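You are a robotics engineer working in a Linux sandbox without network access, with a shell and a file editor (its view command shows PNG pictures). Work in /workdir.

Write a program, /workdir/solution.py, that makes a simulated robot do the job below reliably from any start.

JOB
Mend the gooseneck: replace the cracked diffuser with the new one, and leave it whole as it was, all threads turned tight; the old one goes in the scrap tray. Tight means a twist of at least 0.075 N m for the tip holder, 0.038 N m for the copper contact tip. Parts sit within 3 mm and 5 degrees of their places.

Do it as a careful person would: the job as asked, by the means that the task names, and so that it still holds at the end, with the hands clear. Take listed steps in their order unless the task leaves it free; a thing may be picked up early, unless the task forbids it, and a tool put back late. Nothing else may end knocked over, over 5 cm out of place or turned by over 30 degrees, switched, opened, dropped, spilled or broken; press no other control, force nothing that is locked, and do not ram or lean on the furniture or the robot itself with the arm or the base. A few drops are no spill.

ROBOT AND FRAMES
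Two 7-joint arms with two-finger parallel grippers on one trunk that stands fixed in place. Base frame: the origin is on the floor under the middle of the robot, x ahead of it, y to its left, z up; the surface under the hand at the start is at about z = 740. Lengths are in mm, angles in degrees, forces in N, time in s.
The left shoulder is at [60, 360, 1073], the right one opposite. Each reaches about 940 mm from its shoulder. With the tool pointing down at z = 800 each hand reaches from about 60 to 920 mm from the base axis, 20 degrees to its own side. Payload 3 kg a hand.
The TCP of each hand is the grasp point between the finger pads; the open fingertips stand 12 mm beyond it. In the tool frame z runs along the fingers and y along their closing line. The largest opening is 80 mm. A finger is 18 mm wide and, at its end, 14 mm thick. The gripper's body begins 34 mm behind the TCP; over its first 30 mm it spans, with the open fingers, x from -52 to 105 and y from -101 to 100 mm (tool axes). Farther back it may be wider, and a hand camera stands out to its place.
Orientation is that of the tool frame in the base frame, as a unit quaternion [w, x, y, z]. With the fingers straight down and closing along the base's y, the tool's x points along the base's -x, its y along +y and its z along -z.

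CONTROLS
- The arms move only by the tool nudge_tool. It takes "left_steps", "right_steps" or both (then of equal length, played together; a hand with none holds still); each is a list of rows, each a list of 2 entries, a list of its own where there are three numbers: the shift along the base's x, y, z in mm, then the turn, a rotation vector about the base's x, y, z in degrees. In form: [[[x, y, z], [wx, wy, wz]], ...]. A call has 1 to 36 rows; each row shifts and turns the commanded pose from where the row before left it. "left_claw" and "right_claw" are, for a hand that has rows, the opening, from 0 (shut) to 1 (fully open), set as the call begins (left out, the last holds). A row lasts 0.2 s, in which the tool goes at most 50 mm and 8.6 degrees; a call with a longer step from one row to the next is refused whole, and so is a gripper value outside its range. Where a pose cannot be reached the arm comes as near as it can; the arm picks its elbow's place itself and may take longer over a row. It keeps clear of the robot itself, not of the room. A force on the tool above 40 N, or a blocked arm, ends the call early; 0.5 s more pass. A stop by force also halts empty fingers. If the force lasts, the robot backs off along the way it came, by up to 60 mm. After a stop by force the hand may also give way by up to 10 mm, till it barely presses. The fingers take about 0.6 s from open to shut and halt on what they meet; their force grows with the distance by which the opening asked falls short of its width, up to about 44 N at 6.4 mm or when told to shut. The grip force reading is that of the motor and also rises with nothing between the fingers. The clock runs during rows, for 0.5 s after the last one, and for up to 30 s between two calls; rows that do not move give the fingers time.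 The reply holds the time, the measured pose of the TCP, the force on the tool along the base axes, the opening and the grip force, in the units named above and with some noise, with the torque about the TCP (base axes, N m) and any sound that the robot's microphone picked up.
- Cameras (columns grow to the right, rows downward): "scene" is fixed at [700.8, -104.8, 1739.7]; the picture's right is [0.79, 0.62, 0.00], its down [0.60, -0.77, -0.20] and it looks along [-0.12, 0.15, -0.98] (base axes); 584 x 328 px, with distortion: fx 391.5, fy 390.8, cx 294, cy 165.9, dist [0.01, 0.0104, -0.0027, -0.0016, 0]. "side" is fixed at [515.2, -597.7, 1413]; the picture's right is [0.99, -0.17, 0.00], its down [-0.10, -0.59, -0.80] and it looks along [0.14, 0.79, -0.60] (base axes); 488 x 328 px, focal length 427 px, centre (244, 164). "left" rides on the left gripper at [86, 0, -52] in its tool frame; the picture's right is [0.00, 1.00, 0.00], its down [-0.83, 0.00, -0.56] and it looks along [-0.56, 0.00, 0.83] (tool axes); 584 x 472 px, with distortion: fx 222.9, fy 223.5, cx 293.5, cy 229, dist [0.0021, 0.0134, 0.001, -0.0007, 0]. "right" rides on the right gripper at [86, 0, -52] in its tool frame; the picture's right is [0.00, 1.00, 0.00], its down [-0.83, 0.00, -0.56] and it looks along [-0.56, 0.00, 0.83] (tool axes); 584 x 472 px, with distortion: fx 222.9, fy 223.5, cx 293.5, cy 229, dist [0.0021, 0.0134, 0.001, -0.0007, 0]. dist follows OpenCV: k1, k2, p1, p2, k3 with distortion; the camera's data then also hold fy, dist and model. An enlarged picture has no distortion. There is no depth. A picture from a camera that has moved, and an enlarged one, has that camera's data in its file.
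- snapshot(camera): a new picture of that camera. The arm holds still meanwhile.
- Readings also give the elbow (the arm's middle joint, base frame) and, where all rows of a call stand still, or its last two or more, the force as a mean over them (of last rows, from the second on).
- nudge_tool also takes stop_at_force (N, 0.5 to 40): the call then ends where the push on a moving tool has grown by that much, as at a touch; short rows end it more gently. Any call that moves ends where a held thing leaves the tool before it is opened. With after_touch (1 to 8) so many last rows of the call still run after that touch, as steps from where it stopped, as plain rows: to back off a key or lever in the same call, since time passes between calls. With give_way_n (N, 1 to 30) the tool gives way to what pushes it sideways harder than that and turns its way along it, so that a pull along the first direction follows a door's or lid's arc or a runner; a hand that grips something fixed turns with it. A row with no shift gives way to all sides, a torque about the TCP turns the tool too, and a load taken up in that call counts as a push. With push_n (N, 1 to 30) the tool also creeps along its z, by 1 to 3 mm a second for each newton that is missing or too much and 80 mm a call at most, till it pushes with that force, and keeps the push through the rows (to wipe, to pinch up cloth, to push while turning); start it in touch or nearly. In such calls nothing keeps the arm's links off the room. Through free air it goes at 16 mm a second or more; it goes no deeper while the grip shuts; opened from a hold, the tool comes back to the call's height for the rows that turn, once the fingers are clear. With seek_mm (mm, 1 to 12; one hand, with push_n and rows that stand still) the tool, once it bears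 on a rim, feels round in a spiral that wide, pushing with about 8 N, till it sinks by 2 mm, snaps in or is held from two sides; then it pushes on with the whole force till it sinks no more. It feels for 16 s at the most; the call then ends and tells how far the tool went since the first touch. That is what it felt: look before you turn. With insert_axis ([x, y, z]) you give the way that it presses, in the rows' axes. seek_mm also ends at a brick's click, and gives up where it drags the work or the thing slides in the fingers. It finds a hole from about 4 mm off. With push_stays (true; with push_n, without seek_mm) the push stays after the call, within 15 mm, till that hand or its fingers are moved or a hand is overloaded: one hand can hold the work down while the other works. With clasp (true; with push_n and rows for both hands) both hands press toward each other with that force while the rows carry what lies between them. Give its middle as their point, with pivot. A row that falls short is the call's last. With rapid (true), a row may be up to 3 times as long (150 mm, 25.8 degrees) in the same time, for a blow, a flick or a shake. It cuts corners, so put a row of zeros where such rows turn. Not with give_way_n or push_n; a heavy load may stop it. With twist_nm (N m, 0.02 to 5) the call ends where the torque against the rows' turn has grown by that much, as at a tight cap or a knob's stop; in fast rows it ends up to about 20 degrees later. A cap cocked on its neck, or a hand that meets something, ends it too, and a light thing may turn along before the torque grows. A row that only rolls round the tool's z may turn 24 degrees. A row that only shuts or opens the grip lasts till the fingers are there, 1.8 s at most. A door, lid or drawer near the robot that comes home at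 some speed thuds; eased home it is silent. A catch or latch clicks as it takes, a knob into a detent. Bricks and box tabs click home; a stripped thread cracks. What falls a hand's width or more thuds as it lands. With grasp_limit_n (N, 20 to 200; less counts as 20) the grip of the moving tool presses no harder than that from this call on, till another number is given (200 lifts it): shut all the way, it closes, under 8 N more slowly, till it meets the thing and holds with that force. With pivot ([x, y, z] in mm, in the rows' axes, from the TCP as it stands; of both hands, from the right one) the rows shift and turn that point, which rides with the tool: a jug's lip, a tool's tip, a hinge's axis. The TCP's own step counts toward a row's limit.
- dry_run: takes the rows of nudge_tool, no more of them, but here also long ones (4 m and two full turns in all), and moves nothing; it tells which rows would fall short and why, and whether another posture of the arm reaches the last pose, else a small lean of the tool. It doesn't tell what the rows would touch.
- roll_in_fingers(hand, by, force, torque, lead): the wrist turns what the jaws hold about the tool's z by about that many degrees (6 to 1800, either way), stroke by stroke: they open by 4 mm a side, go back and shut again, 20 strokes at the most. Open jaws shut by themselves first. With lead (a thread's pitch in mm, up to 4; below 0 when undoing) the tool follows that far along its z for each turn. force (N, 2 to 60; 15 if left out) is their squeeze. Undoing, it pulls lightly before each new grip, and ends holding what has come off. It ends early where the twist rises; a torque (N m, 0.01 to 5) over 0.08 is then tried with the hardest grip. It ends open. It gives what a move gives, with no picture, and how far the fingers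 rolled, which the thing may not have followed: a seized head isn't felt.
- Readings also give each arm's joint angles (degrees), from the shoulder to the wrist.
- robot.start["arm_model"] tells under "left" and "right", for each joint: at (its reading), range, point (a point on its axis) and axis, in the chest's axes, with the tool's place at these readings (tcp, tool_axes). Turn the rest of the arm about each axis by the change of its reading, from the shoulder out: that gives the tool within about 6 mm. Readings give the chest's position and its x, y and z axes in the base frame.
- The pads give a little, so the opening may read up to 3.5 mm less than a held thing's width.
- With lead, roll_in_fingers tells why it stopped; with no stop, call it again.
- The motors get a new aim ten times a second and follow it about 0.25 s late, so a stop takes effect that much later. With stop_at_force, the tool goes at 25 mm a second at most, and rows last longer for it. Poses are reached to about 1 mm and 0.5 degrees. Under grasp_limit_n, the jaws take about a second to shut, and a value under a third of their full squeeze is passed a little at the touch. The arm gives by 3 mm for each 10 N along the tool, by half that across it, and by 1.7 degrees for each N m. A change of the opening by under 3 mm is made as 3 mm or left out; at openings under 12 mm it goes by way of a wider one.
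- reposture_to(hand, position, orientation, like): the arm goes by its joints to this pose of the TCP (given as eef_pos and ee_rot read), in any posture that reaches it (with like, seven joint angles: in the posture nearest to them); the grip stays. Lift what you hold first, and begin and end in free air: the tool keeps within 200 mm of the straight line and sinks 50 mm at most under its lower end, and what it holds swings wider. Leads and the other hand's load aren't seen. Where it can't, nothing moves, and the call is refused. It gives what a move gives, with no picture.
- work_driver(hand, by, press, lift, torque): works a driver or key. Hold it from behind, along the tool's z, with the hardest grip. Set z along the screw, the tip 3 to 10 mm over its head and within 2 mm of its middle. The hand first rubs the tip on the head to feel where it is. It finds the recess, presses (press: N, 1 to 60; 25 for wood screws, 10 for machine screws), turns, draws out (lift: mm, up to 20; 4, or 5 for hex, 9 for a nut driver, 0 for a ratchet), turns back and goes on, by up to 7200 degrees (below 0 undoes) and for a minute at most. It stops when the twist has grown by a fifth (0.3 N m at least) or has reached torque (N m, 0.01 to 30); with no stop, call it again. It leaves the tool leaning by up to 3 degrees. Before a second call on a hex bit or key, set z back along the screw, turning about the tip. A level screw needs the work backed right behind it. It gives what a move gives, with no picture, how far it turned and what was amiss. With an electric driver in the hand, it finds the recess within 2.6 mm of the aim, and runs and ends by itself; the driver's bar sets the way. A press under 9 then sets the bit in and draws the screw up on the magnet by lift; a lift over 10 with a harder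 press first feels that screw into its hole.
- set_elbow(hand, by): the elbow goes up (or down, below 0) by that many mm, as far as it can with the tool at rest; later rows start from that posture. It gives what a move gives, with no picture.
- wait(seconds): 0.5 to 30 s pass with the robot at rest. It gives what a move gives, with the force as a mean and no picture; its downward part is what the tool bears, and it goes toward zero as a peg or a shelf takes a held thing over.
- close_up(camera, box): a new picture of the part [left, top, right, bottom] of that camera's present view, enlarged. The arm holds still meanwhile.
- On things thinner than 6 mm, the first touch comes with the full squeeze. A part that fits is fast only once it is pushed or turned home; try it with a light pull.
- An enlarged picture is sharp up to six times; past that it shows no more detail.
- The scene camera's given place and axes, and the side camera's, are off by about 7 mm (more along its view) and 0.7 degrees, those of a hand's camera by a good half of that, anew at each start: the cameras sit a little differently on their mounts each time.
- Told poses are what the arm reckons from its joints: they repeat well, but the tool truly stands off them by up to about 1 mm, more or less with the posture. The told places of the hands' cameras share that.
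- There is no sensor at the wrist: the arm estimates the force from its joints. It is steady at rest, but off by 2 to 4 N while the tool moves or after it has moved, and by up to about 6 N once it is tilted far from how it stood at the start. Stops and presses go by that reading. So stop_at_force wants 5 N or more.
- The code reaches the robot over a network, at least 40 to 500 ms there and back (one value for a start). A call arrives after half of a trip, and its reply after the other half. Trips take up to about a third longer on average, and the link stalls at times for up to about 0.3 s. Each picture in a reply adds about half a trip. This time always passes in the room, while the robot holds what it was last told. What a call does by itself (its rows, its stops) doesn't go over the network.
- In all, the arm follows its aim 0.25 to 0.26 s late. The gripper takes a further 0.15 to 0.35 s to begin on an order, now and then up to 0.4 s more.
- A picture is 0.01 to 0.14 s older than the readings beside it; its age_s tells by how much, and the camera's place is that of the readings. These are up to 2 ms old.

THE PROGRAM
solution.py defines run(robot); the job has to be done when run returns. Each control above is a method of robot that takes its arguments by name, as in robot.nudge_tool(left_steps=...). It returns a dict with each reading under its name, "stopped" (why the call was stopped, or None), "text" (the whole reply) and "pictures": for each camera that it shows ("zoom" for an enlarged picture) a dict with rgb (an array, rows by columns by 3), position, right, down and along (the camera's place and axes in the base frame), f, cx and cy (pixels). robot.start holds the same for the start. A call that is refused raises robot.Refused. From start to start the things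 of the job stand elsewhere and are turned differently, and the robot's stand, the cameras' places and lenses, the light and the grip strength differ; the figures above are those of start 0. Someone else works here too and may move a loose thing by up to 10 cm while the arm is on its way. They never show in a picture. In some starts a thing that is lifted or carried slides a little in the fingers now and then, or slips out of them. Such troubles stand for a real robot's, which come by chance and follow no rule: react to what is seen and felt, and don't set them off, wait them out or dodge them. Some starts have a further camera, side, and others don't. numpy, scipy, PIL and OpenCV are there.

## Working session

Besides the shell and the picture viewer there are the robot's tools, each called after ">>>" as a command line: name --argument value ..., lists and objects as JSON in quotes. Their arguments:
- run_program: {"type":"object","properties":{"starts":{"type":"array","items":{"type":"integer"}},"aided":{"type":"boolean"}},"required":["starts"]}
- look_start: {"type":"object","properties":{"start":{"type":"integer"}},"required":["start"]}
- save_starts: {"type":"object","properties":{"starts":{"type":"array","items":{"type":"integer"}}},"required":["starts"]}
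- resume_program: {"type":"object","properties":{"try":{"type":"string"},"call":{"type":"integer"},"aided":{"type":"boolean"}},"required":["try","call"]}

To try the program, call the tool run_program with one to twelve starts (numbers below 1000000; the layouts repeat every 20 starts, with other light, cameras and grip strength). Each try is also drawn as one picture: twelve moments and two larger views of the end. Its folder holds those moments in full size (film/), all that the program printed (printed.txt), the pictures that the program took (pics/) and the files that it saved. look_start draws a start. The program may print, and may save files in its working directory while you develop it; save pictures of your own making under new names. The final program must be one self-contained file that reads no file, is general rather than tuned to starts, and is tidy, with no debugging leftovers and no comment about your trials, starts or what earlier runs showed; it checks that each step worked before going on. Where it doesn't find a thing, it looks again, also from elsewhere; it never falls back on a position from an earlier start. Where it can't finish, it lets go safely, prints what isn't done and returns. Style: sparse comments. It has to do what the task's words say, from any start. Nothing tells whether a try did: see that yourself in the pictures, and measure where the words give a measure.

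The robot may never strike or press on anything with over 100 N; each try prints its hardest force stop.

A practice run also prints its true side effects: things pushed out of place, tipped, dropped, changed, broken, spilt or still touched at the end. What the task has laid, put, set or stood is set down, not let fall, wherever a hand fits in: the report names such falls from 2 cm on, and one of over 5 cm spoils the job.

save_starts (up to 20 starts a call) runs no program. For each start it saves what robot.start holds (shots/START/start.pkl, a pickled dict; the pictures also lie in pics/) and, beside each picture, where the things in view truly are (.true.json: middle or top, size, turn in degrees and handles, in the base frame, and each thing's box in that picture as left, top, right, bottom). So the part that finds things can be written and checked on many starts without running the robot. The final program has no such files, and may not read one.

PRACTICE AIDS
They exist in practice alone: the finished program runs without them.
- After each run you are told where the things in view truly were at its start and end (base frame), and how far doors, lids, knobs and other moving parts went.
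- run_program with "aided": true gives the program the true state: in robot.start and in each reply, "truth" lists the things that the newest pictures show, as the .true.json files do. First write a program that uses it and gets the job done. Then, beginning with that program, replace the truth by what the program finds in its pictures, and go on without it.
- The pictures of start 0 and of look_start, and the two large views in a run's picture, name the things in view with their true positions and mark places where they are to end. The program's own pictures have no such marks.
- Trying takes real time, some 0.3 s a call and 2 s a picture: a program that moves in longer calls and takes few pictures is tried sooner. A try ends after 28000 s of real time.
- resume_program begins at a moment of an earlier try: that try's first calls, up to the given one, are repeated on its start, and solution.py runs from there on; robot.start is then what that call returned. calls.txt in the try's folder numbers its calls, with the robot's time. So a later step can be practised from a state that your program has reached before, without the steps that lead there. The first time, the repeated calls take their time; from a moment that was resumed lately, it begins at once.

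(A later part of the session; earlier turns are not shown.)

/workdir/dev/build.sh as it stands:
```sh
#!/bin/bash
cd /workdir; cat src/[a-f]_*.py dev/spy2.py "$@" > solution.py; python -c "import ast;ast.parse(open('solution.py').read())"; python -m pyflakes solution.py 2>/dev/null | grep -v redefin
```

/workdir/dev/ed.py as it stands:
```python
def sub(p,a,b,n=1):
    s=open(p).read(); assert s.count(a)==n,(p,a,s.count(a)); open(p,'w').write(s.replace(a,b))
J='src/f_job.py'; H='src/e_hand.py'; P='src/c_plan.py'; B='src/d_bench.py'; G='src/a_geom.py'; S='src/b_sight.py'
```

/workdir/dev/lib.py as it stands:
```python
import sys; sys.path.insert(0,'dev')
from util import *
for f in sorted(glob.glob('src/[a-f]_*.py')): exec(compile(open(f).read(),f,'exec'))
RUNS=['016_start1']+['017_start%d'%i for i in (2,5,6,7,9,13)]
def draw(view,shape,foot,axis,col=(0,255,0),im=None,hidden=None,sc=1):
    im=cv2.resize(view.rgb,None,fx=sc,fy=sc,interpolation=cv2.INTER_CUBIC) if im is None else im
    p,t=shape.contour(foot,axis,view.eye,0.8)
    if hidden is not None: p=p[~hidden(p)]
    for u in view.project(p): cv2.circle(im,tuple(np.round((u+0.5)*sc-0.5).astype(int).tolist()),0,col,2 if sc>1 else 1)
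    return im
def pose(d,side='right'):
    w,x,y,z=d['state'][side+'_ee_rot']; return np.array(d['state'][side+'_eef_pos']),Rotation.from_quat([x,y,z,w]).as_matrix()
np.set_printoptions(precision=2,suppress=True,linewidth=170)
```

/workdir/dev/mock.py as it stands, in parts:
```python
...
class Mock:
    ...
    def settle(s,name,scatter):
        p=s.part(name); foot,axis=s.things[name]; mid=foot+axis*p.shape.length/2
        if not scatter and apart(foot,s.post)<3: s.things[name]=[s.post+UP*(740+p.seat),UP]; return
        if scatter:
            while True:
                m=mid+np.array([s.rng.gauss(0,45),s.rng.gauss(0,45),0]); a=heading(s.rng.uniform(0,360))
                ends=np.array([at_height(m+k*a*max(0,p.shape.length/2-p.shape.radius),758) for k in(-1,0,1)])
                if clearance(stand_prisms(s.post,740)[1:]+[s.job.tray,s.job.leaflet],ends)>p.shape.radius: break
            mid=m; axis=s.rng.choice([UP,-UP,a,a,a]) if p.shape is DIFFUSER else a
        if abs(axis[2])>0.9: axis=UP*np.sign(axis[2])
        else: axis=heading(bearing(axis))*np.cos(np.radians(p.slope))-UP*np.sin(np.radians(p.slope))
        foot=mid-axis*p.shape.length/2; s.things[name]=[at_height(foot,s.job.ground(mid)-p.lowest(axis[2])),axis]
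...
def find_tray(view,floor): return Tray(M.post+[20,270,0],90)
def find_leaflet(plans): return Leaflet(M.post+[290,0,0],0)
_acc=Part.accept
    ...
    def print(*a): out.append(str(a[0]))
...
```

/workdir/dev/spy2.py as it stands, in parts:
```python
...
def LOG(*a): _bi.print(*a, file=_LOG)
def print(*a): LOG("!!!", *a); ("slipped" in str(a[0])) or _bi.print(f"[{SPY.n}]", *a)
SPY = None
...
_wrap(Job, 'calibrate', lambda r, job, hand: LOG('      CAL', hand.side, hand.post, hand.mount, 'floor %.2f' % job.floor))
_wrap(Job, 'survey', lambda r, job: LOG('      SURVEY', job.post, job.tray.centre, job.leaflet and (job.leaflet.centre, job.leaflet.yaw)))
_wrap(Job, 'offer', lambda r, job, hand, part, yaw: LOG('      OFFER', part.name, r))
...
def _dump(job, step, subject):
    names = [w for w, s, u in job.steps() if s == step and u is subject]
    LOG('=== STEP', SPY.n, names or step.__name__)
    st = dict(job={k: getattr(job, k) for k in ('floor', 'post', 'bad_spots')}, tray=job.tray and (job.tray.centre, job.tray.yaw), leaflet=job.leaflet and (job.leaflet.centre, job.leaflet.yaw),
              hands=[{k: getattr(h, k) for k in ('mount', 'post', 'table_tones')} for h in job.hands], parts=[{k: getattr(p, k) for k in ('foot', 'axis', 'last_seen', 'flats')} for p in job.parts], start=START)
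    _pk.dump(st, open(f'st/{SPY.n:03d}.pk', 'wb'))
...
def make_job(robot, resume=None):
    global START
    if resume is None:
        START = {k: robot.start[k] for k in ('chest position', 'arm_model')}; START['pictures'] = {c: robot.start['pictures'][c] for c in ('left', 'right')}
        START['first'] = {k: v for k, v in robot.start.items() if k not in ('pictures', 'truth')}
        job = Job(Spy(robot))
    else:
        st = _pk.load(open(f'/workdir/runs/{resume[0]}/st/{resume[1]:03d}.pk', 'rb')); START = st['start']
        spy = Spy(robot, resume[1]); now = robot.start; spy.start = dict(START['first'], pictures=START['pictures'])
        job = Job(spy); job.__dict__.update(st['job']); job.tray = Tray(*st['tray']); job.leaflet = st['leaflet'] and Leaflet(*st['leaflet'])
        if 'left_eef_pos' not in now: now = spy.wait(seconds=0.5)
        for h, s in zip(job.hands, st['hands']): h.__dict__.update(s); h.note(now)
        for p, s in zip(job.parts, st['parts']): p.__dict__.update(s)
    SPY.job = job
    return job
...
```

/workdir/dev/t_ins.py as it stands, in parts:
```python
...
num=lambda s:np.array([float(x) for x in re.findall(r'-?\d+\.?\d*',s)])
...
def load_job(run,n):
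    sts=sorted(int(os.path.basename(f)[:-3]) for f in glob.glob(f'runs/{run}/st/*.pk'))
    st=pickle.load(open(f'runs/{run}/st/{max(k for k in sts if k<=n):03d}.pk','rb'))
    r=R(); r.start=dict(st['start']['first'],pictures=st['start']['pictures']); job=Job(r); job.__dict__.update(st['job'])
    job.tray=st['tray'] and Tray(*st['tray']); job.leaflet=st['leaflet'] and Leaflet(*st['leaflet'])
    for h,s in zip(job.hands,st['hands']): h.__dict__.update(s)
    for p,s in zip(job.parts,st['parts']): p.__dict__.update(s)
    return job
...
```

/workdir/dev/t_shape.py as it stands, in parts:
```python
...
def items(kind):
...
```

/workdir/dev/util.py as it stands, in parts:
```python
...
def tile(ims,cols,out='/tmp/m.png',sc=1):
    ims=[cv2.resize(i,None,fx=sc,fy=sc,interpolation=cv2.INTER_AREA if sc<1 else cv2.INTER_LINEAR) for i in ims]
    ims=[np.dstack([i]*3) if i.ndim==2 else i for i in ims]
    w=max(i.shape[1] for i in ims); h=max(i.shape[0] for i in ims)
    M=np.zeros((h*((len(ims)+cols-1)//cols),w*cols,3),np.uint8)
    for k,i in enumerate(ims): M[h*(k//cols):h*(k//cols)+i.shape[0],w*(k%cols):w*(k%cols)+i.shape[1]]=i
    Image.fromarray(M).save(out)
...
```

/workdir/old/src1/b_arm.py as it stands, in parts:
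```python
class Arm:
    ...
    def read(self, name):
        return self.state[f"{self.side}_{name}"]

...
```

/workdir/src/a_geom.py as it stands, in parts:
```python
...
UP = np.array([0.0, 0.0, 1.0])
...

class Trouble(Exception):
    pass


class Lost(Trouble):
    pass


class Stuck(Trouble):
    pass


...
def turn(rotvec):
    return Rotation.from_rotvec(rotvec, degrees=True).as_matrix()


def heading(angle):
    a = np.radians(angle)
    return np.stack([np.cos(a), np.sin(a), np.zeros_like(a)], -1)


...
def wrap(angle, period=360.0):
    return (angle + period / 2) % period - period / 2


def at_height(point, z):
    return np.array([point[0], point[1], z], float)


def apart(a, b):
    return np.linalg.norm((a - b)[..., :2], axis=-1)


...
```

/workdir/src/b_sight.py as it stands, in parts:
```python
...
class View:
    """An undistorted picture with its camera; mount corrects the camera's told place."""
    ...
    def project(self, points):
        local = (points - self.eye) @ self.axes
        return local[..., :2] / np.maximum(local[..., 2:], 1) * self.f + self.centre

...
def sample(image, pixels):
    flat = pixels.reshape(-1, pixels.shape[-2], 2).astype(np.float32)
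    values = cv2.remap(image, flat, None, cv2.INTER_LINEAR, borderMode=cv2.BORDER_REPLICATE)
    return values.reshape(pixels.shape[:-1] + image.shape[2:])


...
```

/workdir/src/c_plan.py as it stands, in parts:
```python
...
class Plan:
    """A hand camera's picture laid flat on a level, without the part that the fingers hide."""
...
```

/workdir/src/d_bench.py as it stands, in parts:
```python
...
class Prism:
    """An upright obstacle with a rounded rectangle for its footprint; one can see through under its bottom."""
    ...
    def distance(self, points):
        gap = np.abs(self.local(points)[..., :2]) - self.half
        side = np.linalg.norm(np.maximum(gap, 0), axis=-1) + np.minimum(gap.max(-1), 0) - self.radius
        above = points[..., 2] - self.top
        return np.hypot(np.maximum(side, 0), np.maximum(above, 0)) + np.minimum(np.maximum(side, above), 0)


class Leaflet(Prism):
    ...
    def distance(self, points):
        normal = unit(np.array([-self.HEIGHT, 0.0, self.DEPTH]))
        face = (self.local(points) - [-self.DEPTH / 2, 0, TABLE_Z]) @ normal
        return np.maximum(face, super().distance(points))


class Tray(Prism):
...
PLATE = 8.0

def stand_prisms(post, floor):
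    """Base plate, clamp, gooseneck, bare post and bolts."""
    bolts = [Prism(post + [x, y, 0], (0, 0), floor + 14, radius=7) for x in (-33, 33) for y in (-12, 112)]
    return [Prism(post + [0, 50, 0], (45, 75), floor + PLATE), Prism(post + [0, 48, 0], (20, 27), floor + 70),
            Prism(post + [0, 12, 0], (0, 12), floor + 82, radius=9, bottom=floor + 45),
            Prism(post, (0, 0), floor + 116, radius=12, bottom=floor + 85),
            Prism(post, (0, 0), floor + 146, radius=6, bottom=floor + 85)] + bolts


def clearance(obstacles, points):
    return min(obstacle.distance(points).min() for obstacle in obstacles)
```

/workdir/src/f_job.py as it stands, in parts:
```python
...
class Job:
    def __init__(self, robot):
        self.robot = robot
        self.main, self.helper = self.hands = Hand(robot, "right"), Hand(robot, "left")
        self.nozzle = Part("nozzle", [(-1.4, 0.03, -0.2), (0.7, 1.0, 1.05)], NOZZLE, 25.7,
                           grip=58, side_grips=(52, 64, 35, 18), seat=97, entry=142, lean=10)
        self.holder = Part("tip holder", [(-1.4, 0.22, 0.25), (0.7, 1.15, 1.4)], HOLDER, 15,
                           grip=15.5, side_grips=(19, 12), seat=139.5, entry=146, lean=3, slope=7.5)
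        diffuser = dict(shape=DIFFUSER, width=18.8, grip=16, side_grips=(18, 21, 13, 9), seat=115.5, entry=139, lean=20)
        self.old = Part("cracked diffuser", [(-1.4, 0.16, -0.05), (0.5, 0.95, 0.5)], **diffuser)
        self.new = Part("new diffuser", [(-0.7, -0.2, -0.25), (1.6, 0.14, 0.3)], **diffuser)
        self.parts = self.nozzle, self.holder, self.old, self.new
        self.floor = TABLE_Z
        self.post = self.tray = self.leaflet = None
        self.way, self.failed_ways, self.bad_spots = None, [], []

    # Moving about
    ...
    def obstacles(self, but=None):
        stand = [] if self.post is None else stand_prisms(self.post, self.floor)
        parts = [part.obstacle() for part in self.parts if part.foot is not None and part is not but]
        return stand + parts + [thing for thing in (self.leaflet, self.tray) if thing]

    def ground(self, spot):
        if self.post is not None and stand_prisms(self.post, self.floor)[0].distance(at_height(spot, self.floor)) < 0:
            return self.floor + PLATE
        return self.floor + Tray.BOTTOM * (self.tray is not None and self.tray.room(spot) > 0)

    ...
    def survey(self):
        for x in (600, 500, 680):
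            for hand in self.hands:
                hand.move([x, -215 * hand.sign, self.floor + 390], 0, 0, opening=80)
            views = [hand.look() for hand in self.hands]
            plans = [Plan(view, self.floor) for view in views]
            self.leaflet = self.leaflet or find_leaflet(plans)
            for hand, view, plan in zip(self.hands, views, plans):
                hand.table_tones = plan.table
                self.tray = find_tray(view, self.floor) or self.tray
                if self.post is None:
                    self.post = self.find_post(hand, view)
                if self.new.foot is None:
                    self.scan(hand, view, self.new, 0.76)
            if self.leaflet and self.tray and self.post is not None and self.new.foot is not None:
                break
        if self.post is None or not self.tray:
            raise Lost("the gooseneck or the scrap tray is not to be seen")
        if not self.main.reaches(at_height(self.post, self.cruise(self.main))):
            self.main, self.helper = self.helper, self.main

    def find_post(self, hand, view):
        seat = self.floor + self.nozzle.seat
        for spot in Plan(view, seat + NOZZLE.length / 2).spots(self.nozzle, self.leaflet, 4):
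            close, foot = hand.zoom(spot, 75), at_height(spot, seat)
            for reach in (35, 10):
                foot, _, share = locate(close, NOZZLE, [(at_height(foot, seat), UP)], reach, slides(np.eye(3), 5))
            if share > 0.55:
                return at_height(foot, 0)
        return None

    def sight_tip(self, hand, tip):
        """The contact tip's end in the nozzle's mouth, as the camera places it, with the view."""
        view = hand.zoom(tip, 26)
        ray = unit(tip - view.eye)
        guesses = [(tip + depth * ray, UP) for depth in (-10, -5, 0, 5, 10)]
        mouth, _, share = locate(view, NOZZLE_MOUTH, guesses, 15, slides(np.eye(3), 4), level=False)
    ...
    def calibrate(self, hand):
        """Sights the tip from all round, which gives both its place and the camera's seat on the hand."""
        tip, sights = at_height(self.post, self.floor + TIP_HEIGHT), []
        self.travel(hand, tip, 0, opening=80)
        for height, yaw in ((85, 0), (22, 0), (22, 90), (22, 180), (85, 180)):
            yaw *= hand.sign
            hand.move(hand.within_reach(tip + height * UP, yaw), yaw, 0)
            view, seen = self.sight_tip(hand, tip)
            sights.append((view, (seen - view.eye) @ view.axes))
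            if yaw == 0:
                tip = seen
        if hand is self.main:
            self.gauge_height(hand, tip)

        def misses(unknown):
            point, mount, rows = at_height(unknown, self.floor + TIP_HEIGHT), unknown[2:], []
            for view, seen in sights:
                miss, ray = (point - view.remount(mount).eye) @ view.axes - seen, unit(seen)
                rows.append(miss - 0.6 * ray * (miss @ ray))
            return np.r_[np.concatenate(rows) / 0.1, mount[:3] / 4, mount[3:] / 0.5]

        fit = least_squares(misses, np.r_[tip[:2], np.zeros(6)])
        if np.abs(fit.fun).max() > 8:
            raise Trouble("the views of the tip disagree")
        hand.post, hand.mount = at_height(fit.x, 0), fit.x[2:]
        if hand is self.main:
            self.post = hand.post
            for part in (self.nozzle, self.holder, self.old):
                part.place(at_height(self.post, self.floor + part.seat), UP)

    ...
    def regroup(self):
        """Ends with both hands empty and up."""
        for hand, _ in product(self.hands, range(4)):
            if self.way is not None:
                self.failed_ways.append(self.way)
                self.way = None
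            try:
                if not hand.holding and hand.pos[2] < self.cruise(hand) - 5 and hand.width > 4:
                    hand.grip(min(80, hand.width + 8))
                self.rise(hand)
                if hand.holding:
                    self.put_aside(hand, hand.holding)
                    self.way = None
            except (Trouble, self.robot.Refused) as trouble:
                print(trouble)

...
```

```bash
cd /workdir; cat > dev/t_stand.py <<'E'
exec(open('dev/t_ins.py').read().split("if __name__")[0])
def stand_yaw(plans, post):
    def contrast(yaw):
        gap = Prism(post + 50 * heading(yaw), (75, 45), np.inf, yaw).distance(points)
        return signal[(0 < gap) & (gap < 12)].mean() - signal[(-12 < gap) & (gap < 0)].mean()
    near=[plan.seen & (apart(plan.points,post)<160) for plan in plans]
    points=np.vstack([p.points[k] for p,k in zip(plans,near)]); signal=np.concatenate([np.clip((p.tones[k]-p.table)@W,-0.3,0) for p,k in zip(plans,near)])
    yaws=np.arange(-180.,180,2); s=np.array([contrast(y) for y in yaws]); b=yaws[s.argmax()]
    return b,s.max(),s[np.abs(wrap(yaws-b))>20].max()
out={}
for run in sorted(sum([[os.path.basename(x) for x in glob.glob(f'runs/{p}')] for p in sys.argv[1:]],[])):
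    job=load_job(run,60); fs=[sorted(glob.glob(f'runs/{run}/d/*_{s}.pk'))[0] for s in ('right','left')]
    post=num(re.search(r'SURVEY \[(.*?)\]',open(f'runs/{run}/log.txt').read())[1])
    plans=[Plan(View(pk(f)['pic']),748) for f in fs]
    for W in ([1,0,0],[0.5,2,1],[0,2,1]):
        out.setdefault(str(W),[]).append(stand_yaw(plans,post))
for k,v in out.items():
    v=np.array(v); print(k,v[:,0].astype(int).tolist()); print('  ',np.percentile(v[:,1],[0,10,50]),np.percentile(v[:,2]/v[:,1],[50,90,100]))
E
OMP_NUM_THREADS=1 timeout 550 python dev/t_stand.py '031*' '032*' '030*' '022*'
```

```text
[1, 0, 0] [96, 98, 94, 90, 98, 92, 92, 98, 98, 98, 96, 92, 92, 92, 88, 98, 98, 94, 94, 94, 94, 96, 94, 96, 98, 94, 92, 34, 92, 94, 88, 90, 96, 94, 90, 100, 102, 90, 96, 96, 90, 96, 96, 94, 92, 92, 90, 12]
   [0.04 0.04 0.07] [0.69 0.84 0.99]
[0.5, 2, 1] [94, 90, 92, 90, 94, 96, 92, 96, 90, 94, 94, 92, 92, 88, 88, 98, 94, 92, 92, 92, 92, 92, 96, 92, 92, 92, 92, 94, 92, 92, 90, 92, 92, 92, 90, 96, 98, 92, 92, 94, 90, 92, 94, 90, 90, 94, 90, 90]
   [0.09 0.1  0.12] [0.55 0.62 0.67]
[0, 2, 1] [94, 92, 92, 90, 92, 90, 92, 96, 90, 90, 92, 90, 92, 88, 90, 94, 94, 92, 90, 92, 92, 90, 88, 92, 90, 92, 90, 88, 92, 90, 90, 90, 92, 90, 90, 94, 96, 90, 92, 92, 90, 94, 92, 90, 90, 92, 90, 90]
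   [0.07 0.09 0.11] [0.44 0.52 0.61]
```

```bash
cd /workdir; cat > dev/t_stand2.py <<'E'
exec(open('dev/t_ins.py').read().split("if __name__")[0])
def stand_yaw(plans, post):
    def contrast(yaw):
        gap = Prism(post + 50 * heading(yaw), (75, 45), np.inf, yaw).distance(points)
        return -(signal * np.clip(gap / 2, -1, 1))[np.abs(gap) < BAND].sum() / np.sum(np.abs(gap) < BAND)*-1
    near=[plan.seen & (apart(plan.points,post)<160) for plan in plans]
    points=np.vstack([p.points[k] for p,k in zip(plans,near)]); signal=np.concatenate([np.clip((p.tones[k]-p.table)@W,-0.3,0)+0.1 for p,k in zip(plans,near)])
    yaws=np.arange(-180.,180,1); s=np.array([contrast(y) for y in yaws]); b=yaws[s.argmax()]
    return b,s.max(),s[np.abs(wrap(yaws-b))>20].max()
out={}
for run in sorted(sum([[os.path.basename(x) for x in glob.glob(f'runs/{p}')] for p in sys.argv[1:]],[])):
    job=load_job(run,60); fs=[sorted(glob.glob(f'runs/{run}/d/*_{s}.pk'))[0] for s in ('right','left')]
    plans=[Plan(View(pk(f)['pic'],h.mount),job.floor+8) for f,h in zip(fs,job.hands)]
    W=[0,2,1]
    for BAND in (6,12):
        out.setdefault(f'both {BAND}',[]).append(stand_yaw(plans,job.post))
        out.setdefault(f'right {BAND}',[]).append(stand_yaw(plans[:1],job.post))
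for k,v in out.items():
    v=np.array(v); print(k,v[:,0].astype(int).tolist()); print('  ',np.percentile(v[:,1],[0,10,50]),np.percentile(v[:,2]/v[:,1],[50,90,100]))
E
OMP_NUM_THREADS=1 timeout 550 python dev/t_stand2.py '031*' '032*' '030*' '022*'
```

```text
both 6 [93, 92, 92, 90, 94, 90, 94, 92, 92, 93, 90, 89, 90, 92, 90, 91, 92, 93, 94, 94, 92, 90, 92, 94, 92, 92, 90, 93, 90, 89, 92, 90, 92, 92, 92, 90, 90, 92, 92, 92, 92, 92, 93, 90, 90, 94, 92, 91]
   [0.03 0.04 0.04] [0.38 0.47 0.56]
right 6 [91, 92, 92, 90, 92, 90, 94, 93, 93, 93, 93, 89, 90, 92, 90, 91, 92, 93, 94, 93, 93, 90, 93, 94, 90, 93, 90, 93, 93, 89, 91, 93, 92, 92, 92, 90, 90, 92, 92, 92, 92, 91, 93, 90, 90, 94, 92, 93]
   [0.02 0.03 0.04] [0.52 0.64 0.79]
both 12 [93, 93, 93, 93, 93, 93, 93, 92, 92, 93, 92, 89, 92, 92, 93, 92, 93, 93, 94, 94, 92, 92, 93, 94, 92, 93, 90, 93, 92, 92, 92, 90, 92, 92, 93, 92, 93, 93, 93, 92, 92, 92, 94, 93, 90, 93, 93, 93]
   [0.05 0.05 0.05] [0.47 0.54 0.57]
right 12 [93, 92, 92, 91, 93, 92, 94, 93, 93, 93, 93, 89, 90, 89, 92, 92, 92, 93, 95, 93, 93, 92, 93, 95, 92, 93, 90, 93, 93, 89, 92, 94, 93, 92, 92, 90, 92, 92, 93, 92, 92, 92, 94, 90, 90, 95, 92, 94]
   [0.04 0.05 0.05] [0.57 0.66 0.74]
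```

```bash
cd /workdir; cat > dev/t_stand3.py <<'E'
exec(open('dev/t_ins.py').read().split("if __name__")[0])
ims=[]
for run,n,side in (('031_start60',None,'left'),('031_start65',None,'left'),('032_start74',None,'left'),('030_start50',113,'left')):
    job=load_job(run,60); hand=job.hands[side=='left']
    fs=sorted(glob.glob(f'runs/{run}/d/*_{side}.pk'))
    for f in fs[:2]:
        v=View(pk(f)['pic'],hand.mount); g=np.stack(np.meshgrid(np.arange(-90,90,0.5),np.arange(-70,170,0.5),[0.],indexing='ij'),-1)[:,:,0]+job.post+UP*(job.floor+8)
        im=sample(v.rgb,v.project(g)); im=np.clip(im*(120/np.median(im)),0,255).astype(np.uint8).copy()
        cv2.rectangle(im,(int(45*2),int(45*2)),(int(195*2),int(135*2)),(0,255,0),1); ims.append(im)
tile(ims,4,sc=0.8)
E
python dev/t_stand3.py
```

```text
(no output)
```

View /tmp/m.png

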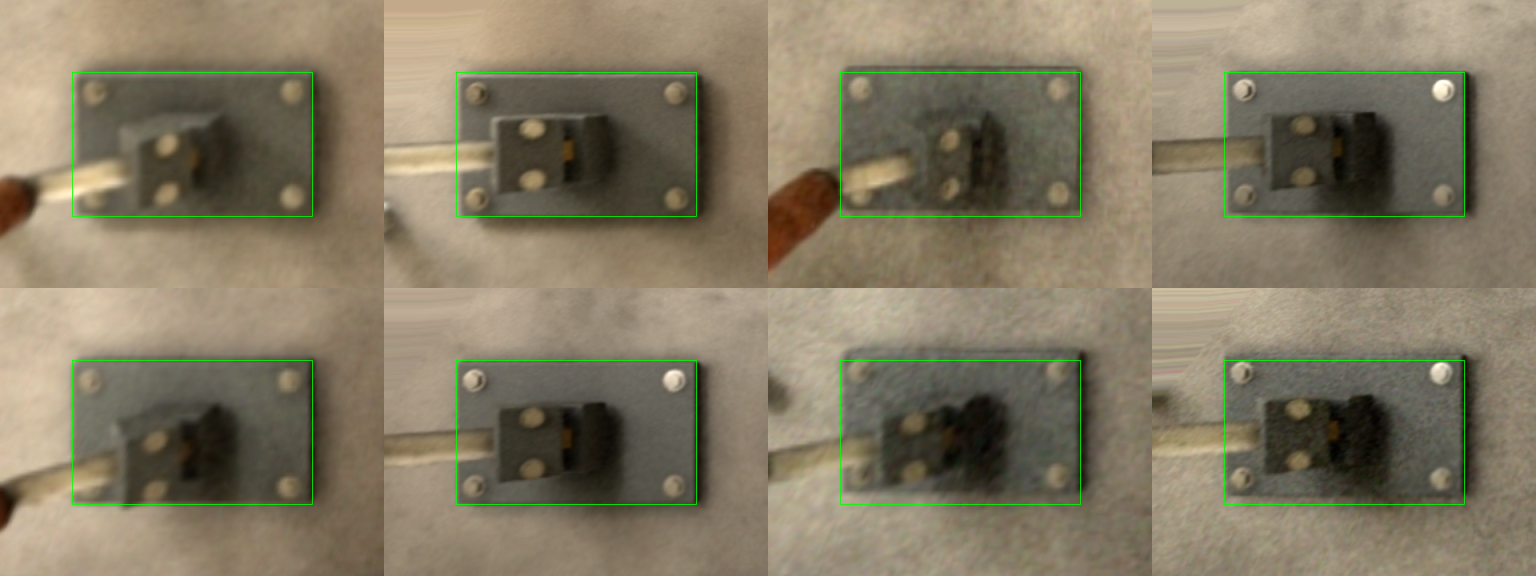

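```bash
cd /workdir; python - <<'E'
import sys; sys.path.insert(0,'dev')
from ed import *
s=open(B).read(); a=s.index('def stand_prisms'); b=s.index('def clearance')
open(B,'w').write(s[:a]+'''def stand_prisms(post, floor, yaw):
    """Base plate, clamp, gooseneck, bare post and bolts; yaw is the bearing from the post to the clamp."""
    def prism(x, y, half, top, radius=0.0, bottom=0.0):
        return Prism(post + turn(UP * yaw) @ [x, y, 0], half, floor + top, yaw, radius, floor + bottom)

    bolts = [prism(x, y, (0, 0), 14, 7) for x in (-12, 112) for y in (-33, 33)]
    return [prism(50, 0, (75, 45), PLATE), prism(48, 0, (27, 20), 70), prism(12, 0, (12, 0), 82, 9, 45),
            prism(0, 0, (0, 0), 116, 12, 85), prism(0, 0, (0, 0), 146, 6, 85)] + bolts


'''+s[b:])
sub(P,'''def find_leaflet(''','''def find_stand_yaw(plans, post):
    """The stand's base plate is bluer than the bench around it."""
    points = np.vstack([plan.points[plan.seen] for plan in plans])
    blue = np.concatenate([np.clip((plan.table - plan.tones[plan.seen]) @ [0, 2, 1], 0, 0.3) for plan in plans])

    def contrast(yaw):
        gap = stand_prisms(post, points[0, 2] + 50, yaw)[0].distance(points)
        return (np.sign(gap) * (0.1 - blue))[np.abs(gap) < 12].sum()

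    return max(range(0, 360, 15), key=contrast)


def find_leaflet(''')
sub(J,'''        self.post = self.tray = self.leaflet = None
''','''        self.post = self.tray = self.leaflet = None
        self.stand, self.stand_yaw = [], 0.0
''')
sub(J,'''        stand = [] if self.post is None else stand_prisms(self.post, self.floor)
''','')
sub(J,'return stand + parts +','return self.stand + parts +')
sub(J,'if self.post is not None and stand_prisms(self.post, self.floor)[0].distance','if self.stand and self.stand[0].distance')
sub(J,'''                if self.post is None:
                    self.post = self.find_post(hand, view)
''','''                if self.post is None:
                    self.find_post(hand, view, plans)
''')
sub(J,'def find_post(self, hand, view):','def find_post(self, hand, view, plans):')
sub(J,'''            if share > 0.55:
                return at_height(foot, 0)
        return None
''','''            if share > 0.55:
                self.stand_yaw = find_stand_yaw(plans, foot)
                self.place_post(foot)
                return

    def place_post(self, point):
        self.post = at_height(point, 0)
        self.stand = stand_prisms(self.post, self.floor, self.stand_yaw)
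''')
sub(J,'''            self.post = hand.post
''','''            self.place_post(hand.post)
''')
sub(G,'''class Trouble(Exception):
    pass


class Lost(Trouble):
    pass


class Stuck(Trouble):
    pass
''','''class Trouble(Exception):
    """A step went wrong and may be tried again."""


class Lost(Trouble):
    """A thing was not found, though the whole bench was searched."""


class Stuck(Trouble):
    """A part lies where no hand gets at it."""
''')
sub(J,'except (Trouble, self.robot.Refused) as trouble:','except self.setbacks as trouble:',2)
sub(J,'''        self.robot = robot
        self.main''','''        self.robot = robot
        self.setbacks = Trouble, robot.Refused, ValueError, ArithmeticError, cv2.error
        self.main''')
sub('dev/spy2.py',"('floor', 'post', 'bad_spots')","('floor', 'post', 'bad_spots', 'stand_yaw')")
sub('dev/spy2.py',"job.tray = Tray(*st['tray']);","job.stand_yaw = st['job'].get('stand_yaw', 90); job.place_post(job.post); job.tray = Tray(*st['tray']);")
sub('dev/spy2.py',"LOG('      SURVEY', job.post,","LOG('      SURVEY', job.post, 'STAND', job.stand_yaw,")
sub('dev/spy2.py',"""def print(*a): LOG("!!!", *a);""","""def print(*a): LOG("!!!", *a); isinstance(a[0], (str, Trouble)) or LOG('EXC', _tb.format_exc());""")
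sub('dev/t_ins.py',"    job.tray=st","    job.stand_yaw=90; job.post is None or job.place_post(job.post); job.tray=st")
sub('dev/mock.py',"stand_prisms(s.post,740)","stand_prisms(s.post,740,90)")
sub('dev/mock.py',"def find_leaflet","def find_stand_yaw(plans,post): return 90\ndef find_leaflet")
E
cat > dev/t_stand.py <<'E'
exec(open('dev/t_ins.py').read().split("if __name__")[0])
out=[]
for run in sorted(sum([[os.path.basename(x) for x in glob.glob(f'runs/{p}')] for p in sys.argv[1:]],[])):
    fs=[sorted(glob.glob(f'runs/{run}/d/*_{s}.pk'))[0] for s in ('right','left')]
    post=num(re.search(r'SURVEY \[(.*?)\]',open(f'runs/{run}/log.txt').read())[1])
    out.append(find_stand_yaw([Plan(View(pk(f)['pic']),740) for f in fs],post))
print(out)
E
OMP_NUM_THREADS=1 timeout 550 python dev/t_stand.py '031*' '032*' '030*' '022*' '026*'; OMP_NUM_THREADS=1 timeout 280 python dev/mock.py 0 3 0.25
```

```text
[90, 90, 90, 90, 90, 90, 90, 90, 90, 90, 90, 90, 90, 90, 90, 90, 90, 90, 90, 90, 90, 90, 90, 90, 90, 90, 90, 90, 90, 90, 90, 90, 90, 90, 90, 90, 90, 90, 90, 90, 90, 90, 90, 90, 90, 90, 90, 90, 90, 90, 90, 90, 90, 90, 90, 90, 90, 90]
0 OK 187 drops 0 sweeps 0 [] 
1 OK 311 drops 4 sweeps 0 [] 
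2 OK 302 drops 4 sweeps 0 [] 
```

```bash
cd /workdir; sed -i 's/stand_prisms(post, points\[0, 2\] + 50, yaw)/stand_prisms(post, np.inf, yaw)/' src/c_plan.py; OMP_NUM_THREADS=1 python dev/t_stand.py '031*'; dev/build.sh dev/drop.py
```

```text
[90, 90, 90, 90, 90, 90, 90, 90, 90, 90, 90, 90]
```

>>> run_program --starts '[50,53,56,57,59,84,85,86,87,88,89,90]' --aided true

```text
start 50: the program ran to its end; ended at 746 s after 349 calls; force stops 0; side effects: none; picture: runs/033_start50/film.png
truly, at the start (base frame, mm): new diffuser middle [637.0, -243.0, 752.0], turned 176.0 degrees; copper contact tip middle [660.0, -160.0, 906.0], turned -90.0 degrees; copper gas nozzle middle [660.0, -160.0, 879.0], turned -90.0 degrees; scrap tray inside top [680.0, 110.0, 744.0], turned -90.0 degrees; scrap tray middle [680.0, 110.0, 755.0], turned -90.0 degrees
truly, at the end (base frame, mm): new diffuser middle [660.0, -160.0, 867.0], turned 172.0 degrees; copper gas nozzle middle [660.0, -160.0, 879.0], turned -90.0 degrees; cracked diffuser middle [677.0, 111.0, 753.0], turned -20.0 degrees; scrap tray inside top [680.0, 110.0, 744.0], turned -90.0 degrees
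[349] The gooseneck is mended.

start 53: the program ran to its end; ended at 770 s after 288 calls; force stops 0; side effects: none; picture: runs/033_start53/film.png
truly, at the start (base frame, mm): new diffuser middle [498.0, -202.0, 752.0], turned 122.0 degrees; copper contact tip middle [660.0, -60.0, 906.0], turned -90.0 degrees; copper gas nozzle middle [660.0, -60.0, 879.0], turned -90.0 degrees; scrap tray inside top [680.0, 210.0, 744.0], turned -90.0 degrees; scrap tray middle [680.0, 210.0, 755.0], turned -90.0 degrees
truly, at the end (base frame, mm): new diffuser middle [660.0, -60.0, 867.0], turned 106.0 degrees; copper gas nozzle middle [660.0, -60.0, 879.0], turned -90.0 degrees; cracked diffuser middle [678.0, 212.0, 756.0], turned -132.0 degrees; scrap tray inside top [680.0, 210.0, 744.0], turned -90.0 degrees
[288] The gooseneck is mended.

start 56: the program ran to its end; ended at 792 s after 361 calls; force stops 0; side effects: none; picture: runs/033_start56/film.png
truly, at the start (base frame, mm): new diffuser middle [804.0, -94.0, 752.0], turned -153.0 degrees; copper contact tip middle [660.0, -60.0, 906.0], turned -90.0 degrees; copper gas nozzle middle [660.0, -60.0, 879.0], turned -90.0 degrees; scrap tray inside top [680.0, 210.0, 744.0], turned -90.0 degrees; scrap tray middle [680.0, 210.0, 755.0], turned -90.0 degrees
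truly, at the end (base frame, mm): new diffuser middle [660.0, -60.0, 867.0], turned -172.0 degrees; copper contact tip middle [660.0, -60.0, 906.0], turned -88.0 degrees; copper gas nozzle middle [660.0, -60.0, 879.0], turned -153.0 degrees; cracked diffuser middle [680.0, 212.0, 756.0], turned -90.0 degrees; scrap tray inside top [680.0, 210.0, 744.0], turned -90.0 degrees
[361] The gooseneck is mended.

start 57: the program ran to its end; ended at 707 s after 344 calls; force stops 0; side effects: none; picture: runs/033_start57/film.png
truly, at the start (base frame, mm): new diffuser middle [614.0, -52.0, 752.0], turned 121.0 degrees; copper contact tip middle [660.0, 40.0, 906.0], turned -90.0 degrees; copper gas nozzle middle [660.0, 40.0, 879.0], turned -90.0 degrees; scrap tray inside top [680.0, 310.0, 744.0], turned -90.0 degrees
truly, at the end (base frame, mm): new diffuser middle [660.0, 40.0, 867.0], turned 8.0 degrees; copper gas nozzle middle [660.0, 41.0, 879.0], turned -90.0 degrees; cracked diffuser middle [678.0, 312.0, 756.0], turned -90.0 degrees; scrap tray inside top [680.0, 310.0, 744.0], turned -90.0 degrees
[344] The gooseneck is mended.

start 59: the program ran to its end; ended at 589 s after 284 calls; force stops 0; side effects: none; picture: runs/033_start59/film.png
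truly, at the start (base frame, mm): new diffuser middle [505.0, -207.0, 752.0], turned -76.0 degrees; copper contact tip middle [660.0, 40.0, 906.0], turned -90.0 degrees; copper gas nozzle middle [660.0, 40.0, 879.0], turned -90.0 degrees; scrap tray inside top [680.0, 310.0, 744.0], turned -90.0 degrees
truly, at the end (base frame, mm): new diffuser middle [660.0, 40.0, 867.0], turned -96.0 degrees; copper gas nozzle middle [660.0, 40.0, 879.0], turned -140.0 degrees; cracked diffuser middle [680.0, 310.0, 756.0], turned -80.0 degrees; scrap tray inside top [680.0, 310.0, 744.0], turned -90.0 degrees
[284] The gooseneck is mended.

start 84: the program ran to its end; ended at 759 s after 294 calls; force stops 0; side effects: tn worn was dropped, not set down; picture: runs/033_start84/film.png
truly, at the start (base frame, mm): new diffuser middle [801.0, -158.0, 752.0], turned -151.0 degrees; copper contact tip middle [660.0, -60.0, 906.0], turned -90.0 degrees; copper gas nozzle middle [660.0, -60.0, 879.0], turned -90.0 degrees; scrap tray inside top [680.0, 210.0, 744.0], turned -90.0 degrees; scrap tray middle [680.0, 210.0, 755.0], turned -90.0 degrees
truly, at the end (base frame, mm): new diffuser middle [660.0, -60.0, 867.0], turned -159.0 degrees; copper gas nozzle middle [661.0, -60.0, 879.0], turned -90.0 degrees; cracked diffuser middle [702.0, 162.0, 756.0], turned -89.0 degrees; scrap tray inside top [680.0, 210.0, 744.0], turned -90.0 degrees
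[294] The gooseneck is mended.

start 85: the program ran to its end; ended at 814 s after 336 calls; force stops 0; side effects: none; picture: runs/033_start85/film.png
truly, at the start (base frame, mm): new diffuser middle [528.0, 10.0, 752.0], turned 157.0 degrees; tip holder middle [660.0, 40.0, 888.0], turned -90.0 degrees; copper contact tip middle [660.0, 40.0, 906.0], turned -90.0 degrees; copper gas nozzle middle [660.0, 40.0, 879.0], turned -90.0 degrees; scrap tray inside top [680.0, 310.0, 744.0], turned -90.0 degrees
truly, at the end (base frame, mm): new diffuser middle [660.0, 41.0, 867.0], turned 166.0 degrees; tip holder middle [660.0, 40.0, 888.0], turned -152.0 degrees; copper contact tip middle [660.0, 40.0, 906.0], turned -150.0 degrees; copper gas nozzle middle [660.0, 40.0, 879.0], turned 0.0 degrees; cracked diffuser middle [678.0, 310.0, 756.0], turned -90.0 degrees; scrap tray inside top [680.0, 310.0, 744.0], turned -90.0 degrees
[336] The gooseneck is mended.

start 86: the program ran to its end; ended at 959 s after 533 calls; force stops 0; side effects: tn nozzle on the floor; picture: runs/033_start86/film.png
truly, at the start (base frame, mm): new diffuser middle [804.0, -120.0, 752.0], turned -120.0 degrees; copper contact tip middle [660.0, -160.0, 906.0], turned -90.0 degrees; copper gas nozzle middle [660.0, -160.0, 879.0], turned -90.0 degrees; scrap tray inside top [680.0, 110.0, 744.0], turned -90.0 degrees; scrap tray middle [680.0, 110.0, 755.0], turned -90.0 degrees
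truly, at the end (base frame, mm): new diffuser middle [660.0, -160.0, 867.0], turned -140.0 degrees; tip holder middle [660.0, -160.0, 888.0], turned -91.0 degrees; copper contact tip middle [660.0, -160.0, 906.0], turned -88.0 degrees; copper gas nozzle middle [182.0, -1141.0, 13.0], turned -83.0 degrees; cracked diffuser middle [680.0, 110.0, 756.0], turned -90.0 degrees; scrap tray inside top [680.0, 110.0, 744.0], turned -90.0 degrees
[532] the nozzle is nowhere to be seen
[533] Not done: push the nozzle home; see that the cracked diffuser lies in the tray.

start 87: the program ran to its end; ended at 528 s after 216 calls; force stops 0; side effects: none; picture: runs/033_start87/film.png
truly, at the start (base frame, mm): new diffuser middle [710.0, -161.0, 752.0], turned 128.0 degrees; copper contact tip middle [660.0, -60.0, 906.0], turned -90.0 degrees; copper gas nozzle middle [660.0, -60.0, 879.0], turned -90.0 degrees; scrap tray inside top [680.0, 210.0, 744.0], turned -90.0 degrees; scrap tray middle [680.0, 210.0, 755.0], turned -90.0 degrees
truly, at the end (base frame, mm): new diffuser middle [660.0, -60.0, 867.0], turned 149.0 degrees; copper contact tip middle [660.0, -60.0, 906.0], turned -86.0 degrees; copper gas nozzle middle [660.0, -60.0, 879.0], turned -90.0 degrees; cracked diffuser middle [678.0, 209.0, 756.0], turned -91.0 degrees; scrap tray inside top [680.0, 210.0, 744.0], turned -90.0 degrees
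[216] The gooseneck is mended.

start 88: the program ran to its end; ended at 656 s after 302 calls; force stops 0; side effects: none; picture: runs/033_start88/film.png
truly, at the start (base frame, mm): new diffuser middle [805.0, -206.0, 752.0], turned 79.0 degrees; copper contact tip middle [660.0, -60.0, 906.0], turned -90.0 degrees; copper gas nozzle middle [660.0, -60.0, 879.0], turned -90.0 degrees; scrap tray inside top [680.0, 210.0, 744.0], turned -90.0 degrees; spare parts carton middle [840.0, -390.0, 755.0], turned -98.0 degrees
truly, at the end (base frame, mm): new diffuser middle [660.0, -60.0, 867.0], turned 69.0 degrees; copper contact tip middle [660.0, -60.0, 906.0], turned -88.0 degrees; copper gas nozzle middle [660.0, -60.0, 879.0], turned -97.0 degrees; cracked diffuser middle [679.0, 211.0, 756.0], turned -90.0 degrees; scrap tray inside top [680.0, 210.0, 744.0], turned -90.0 degrees
[302] The gooseneck is mended.

start 89: the program ran to its end; ended at 651 s after 281 calls; force stops 0; side effects: none; picture: runs/033_start89/film.png
truly, at the start (base frame, mm): new diffuser middle [531.0, -268.0, 752.0], turned 61.0 degrees; copper contact tip middle [660.0, -60.0, 906.0], turned -90.0 degrees; copper gas nozzle middle [660.0, -60.0, 879.0], turned -90.0 degrees; scrap tray inside top [680.0, 210.0, 744.0], turned -90.0 degrees; scrap tray middle [680.0, 210.0, 755.0], turned -90.0 degrees
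truly, at the end (base frame, mm): new diffuser middle [660.0, -60.0, 867.0], turned 8.0 degrees; copper gas nozzle middle [660.0, -60.0, 879.0], turned 60.0 degrees; cracked diffuser middle [678.0, 209.0, 756.0], turned -91.0 degrees; scrap tray inside top [680.0, 210.0, 744.0], turned -90.0 degrees
[281] The gooseneck is mended.

start 90: the program ran to its end; ended at 746 s after 308 calls; force stops 0; side effects: none; picture: runs/033_start90/film.png
truly, at the start (base frame, mm): new diffuser middle [637.0, -243.0, 752.0], turned 176.0 degrees; copper contact tip middle [660.0, -160.0, 906.0], turned -90.0 degrees; copper gas nozzle middle [660.0, -160.0, 879.0], turned -90.0 degrees; scrap tray inside top [680.0, 110.0, 744.0], turned -90.0 degrees
truly, at the end (base frame, mm): new diffuser middle [660.0, -160.0, 867.0], turned 147.0 degrees; copper contact tip middle [660.0, -160.0, 906.0], turned -90.0 degrees; copper gas nozzle middle [660.0, -160.0, 879.0], turned -49.0 degrees; cracked diffuser middle [678.0, 110.0, 756.0], turned -33.0 degrees; scrap tray inside top [680.0, 110.0, 744.0], turned -90.0 degrees
[308] The gooseneck is mended.
```

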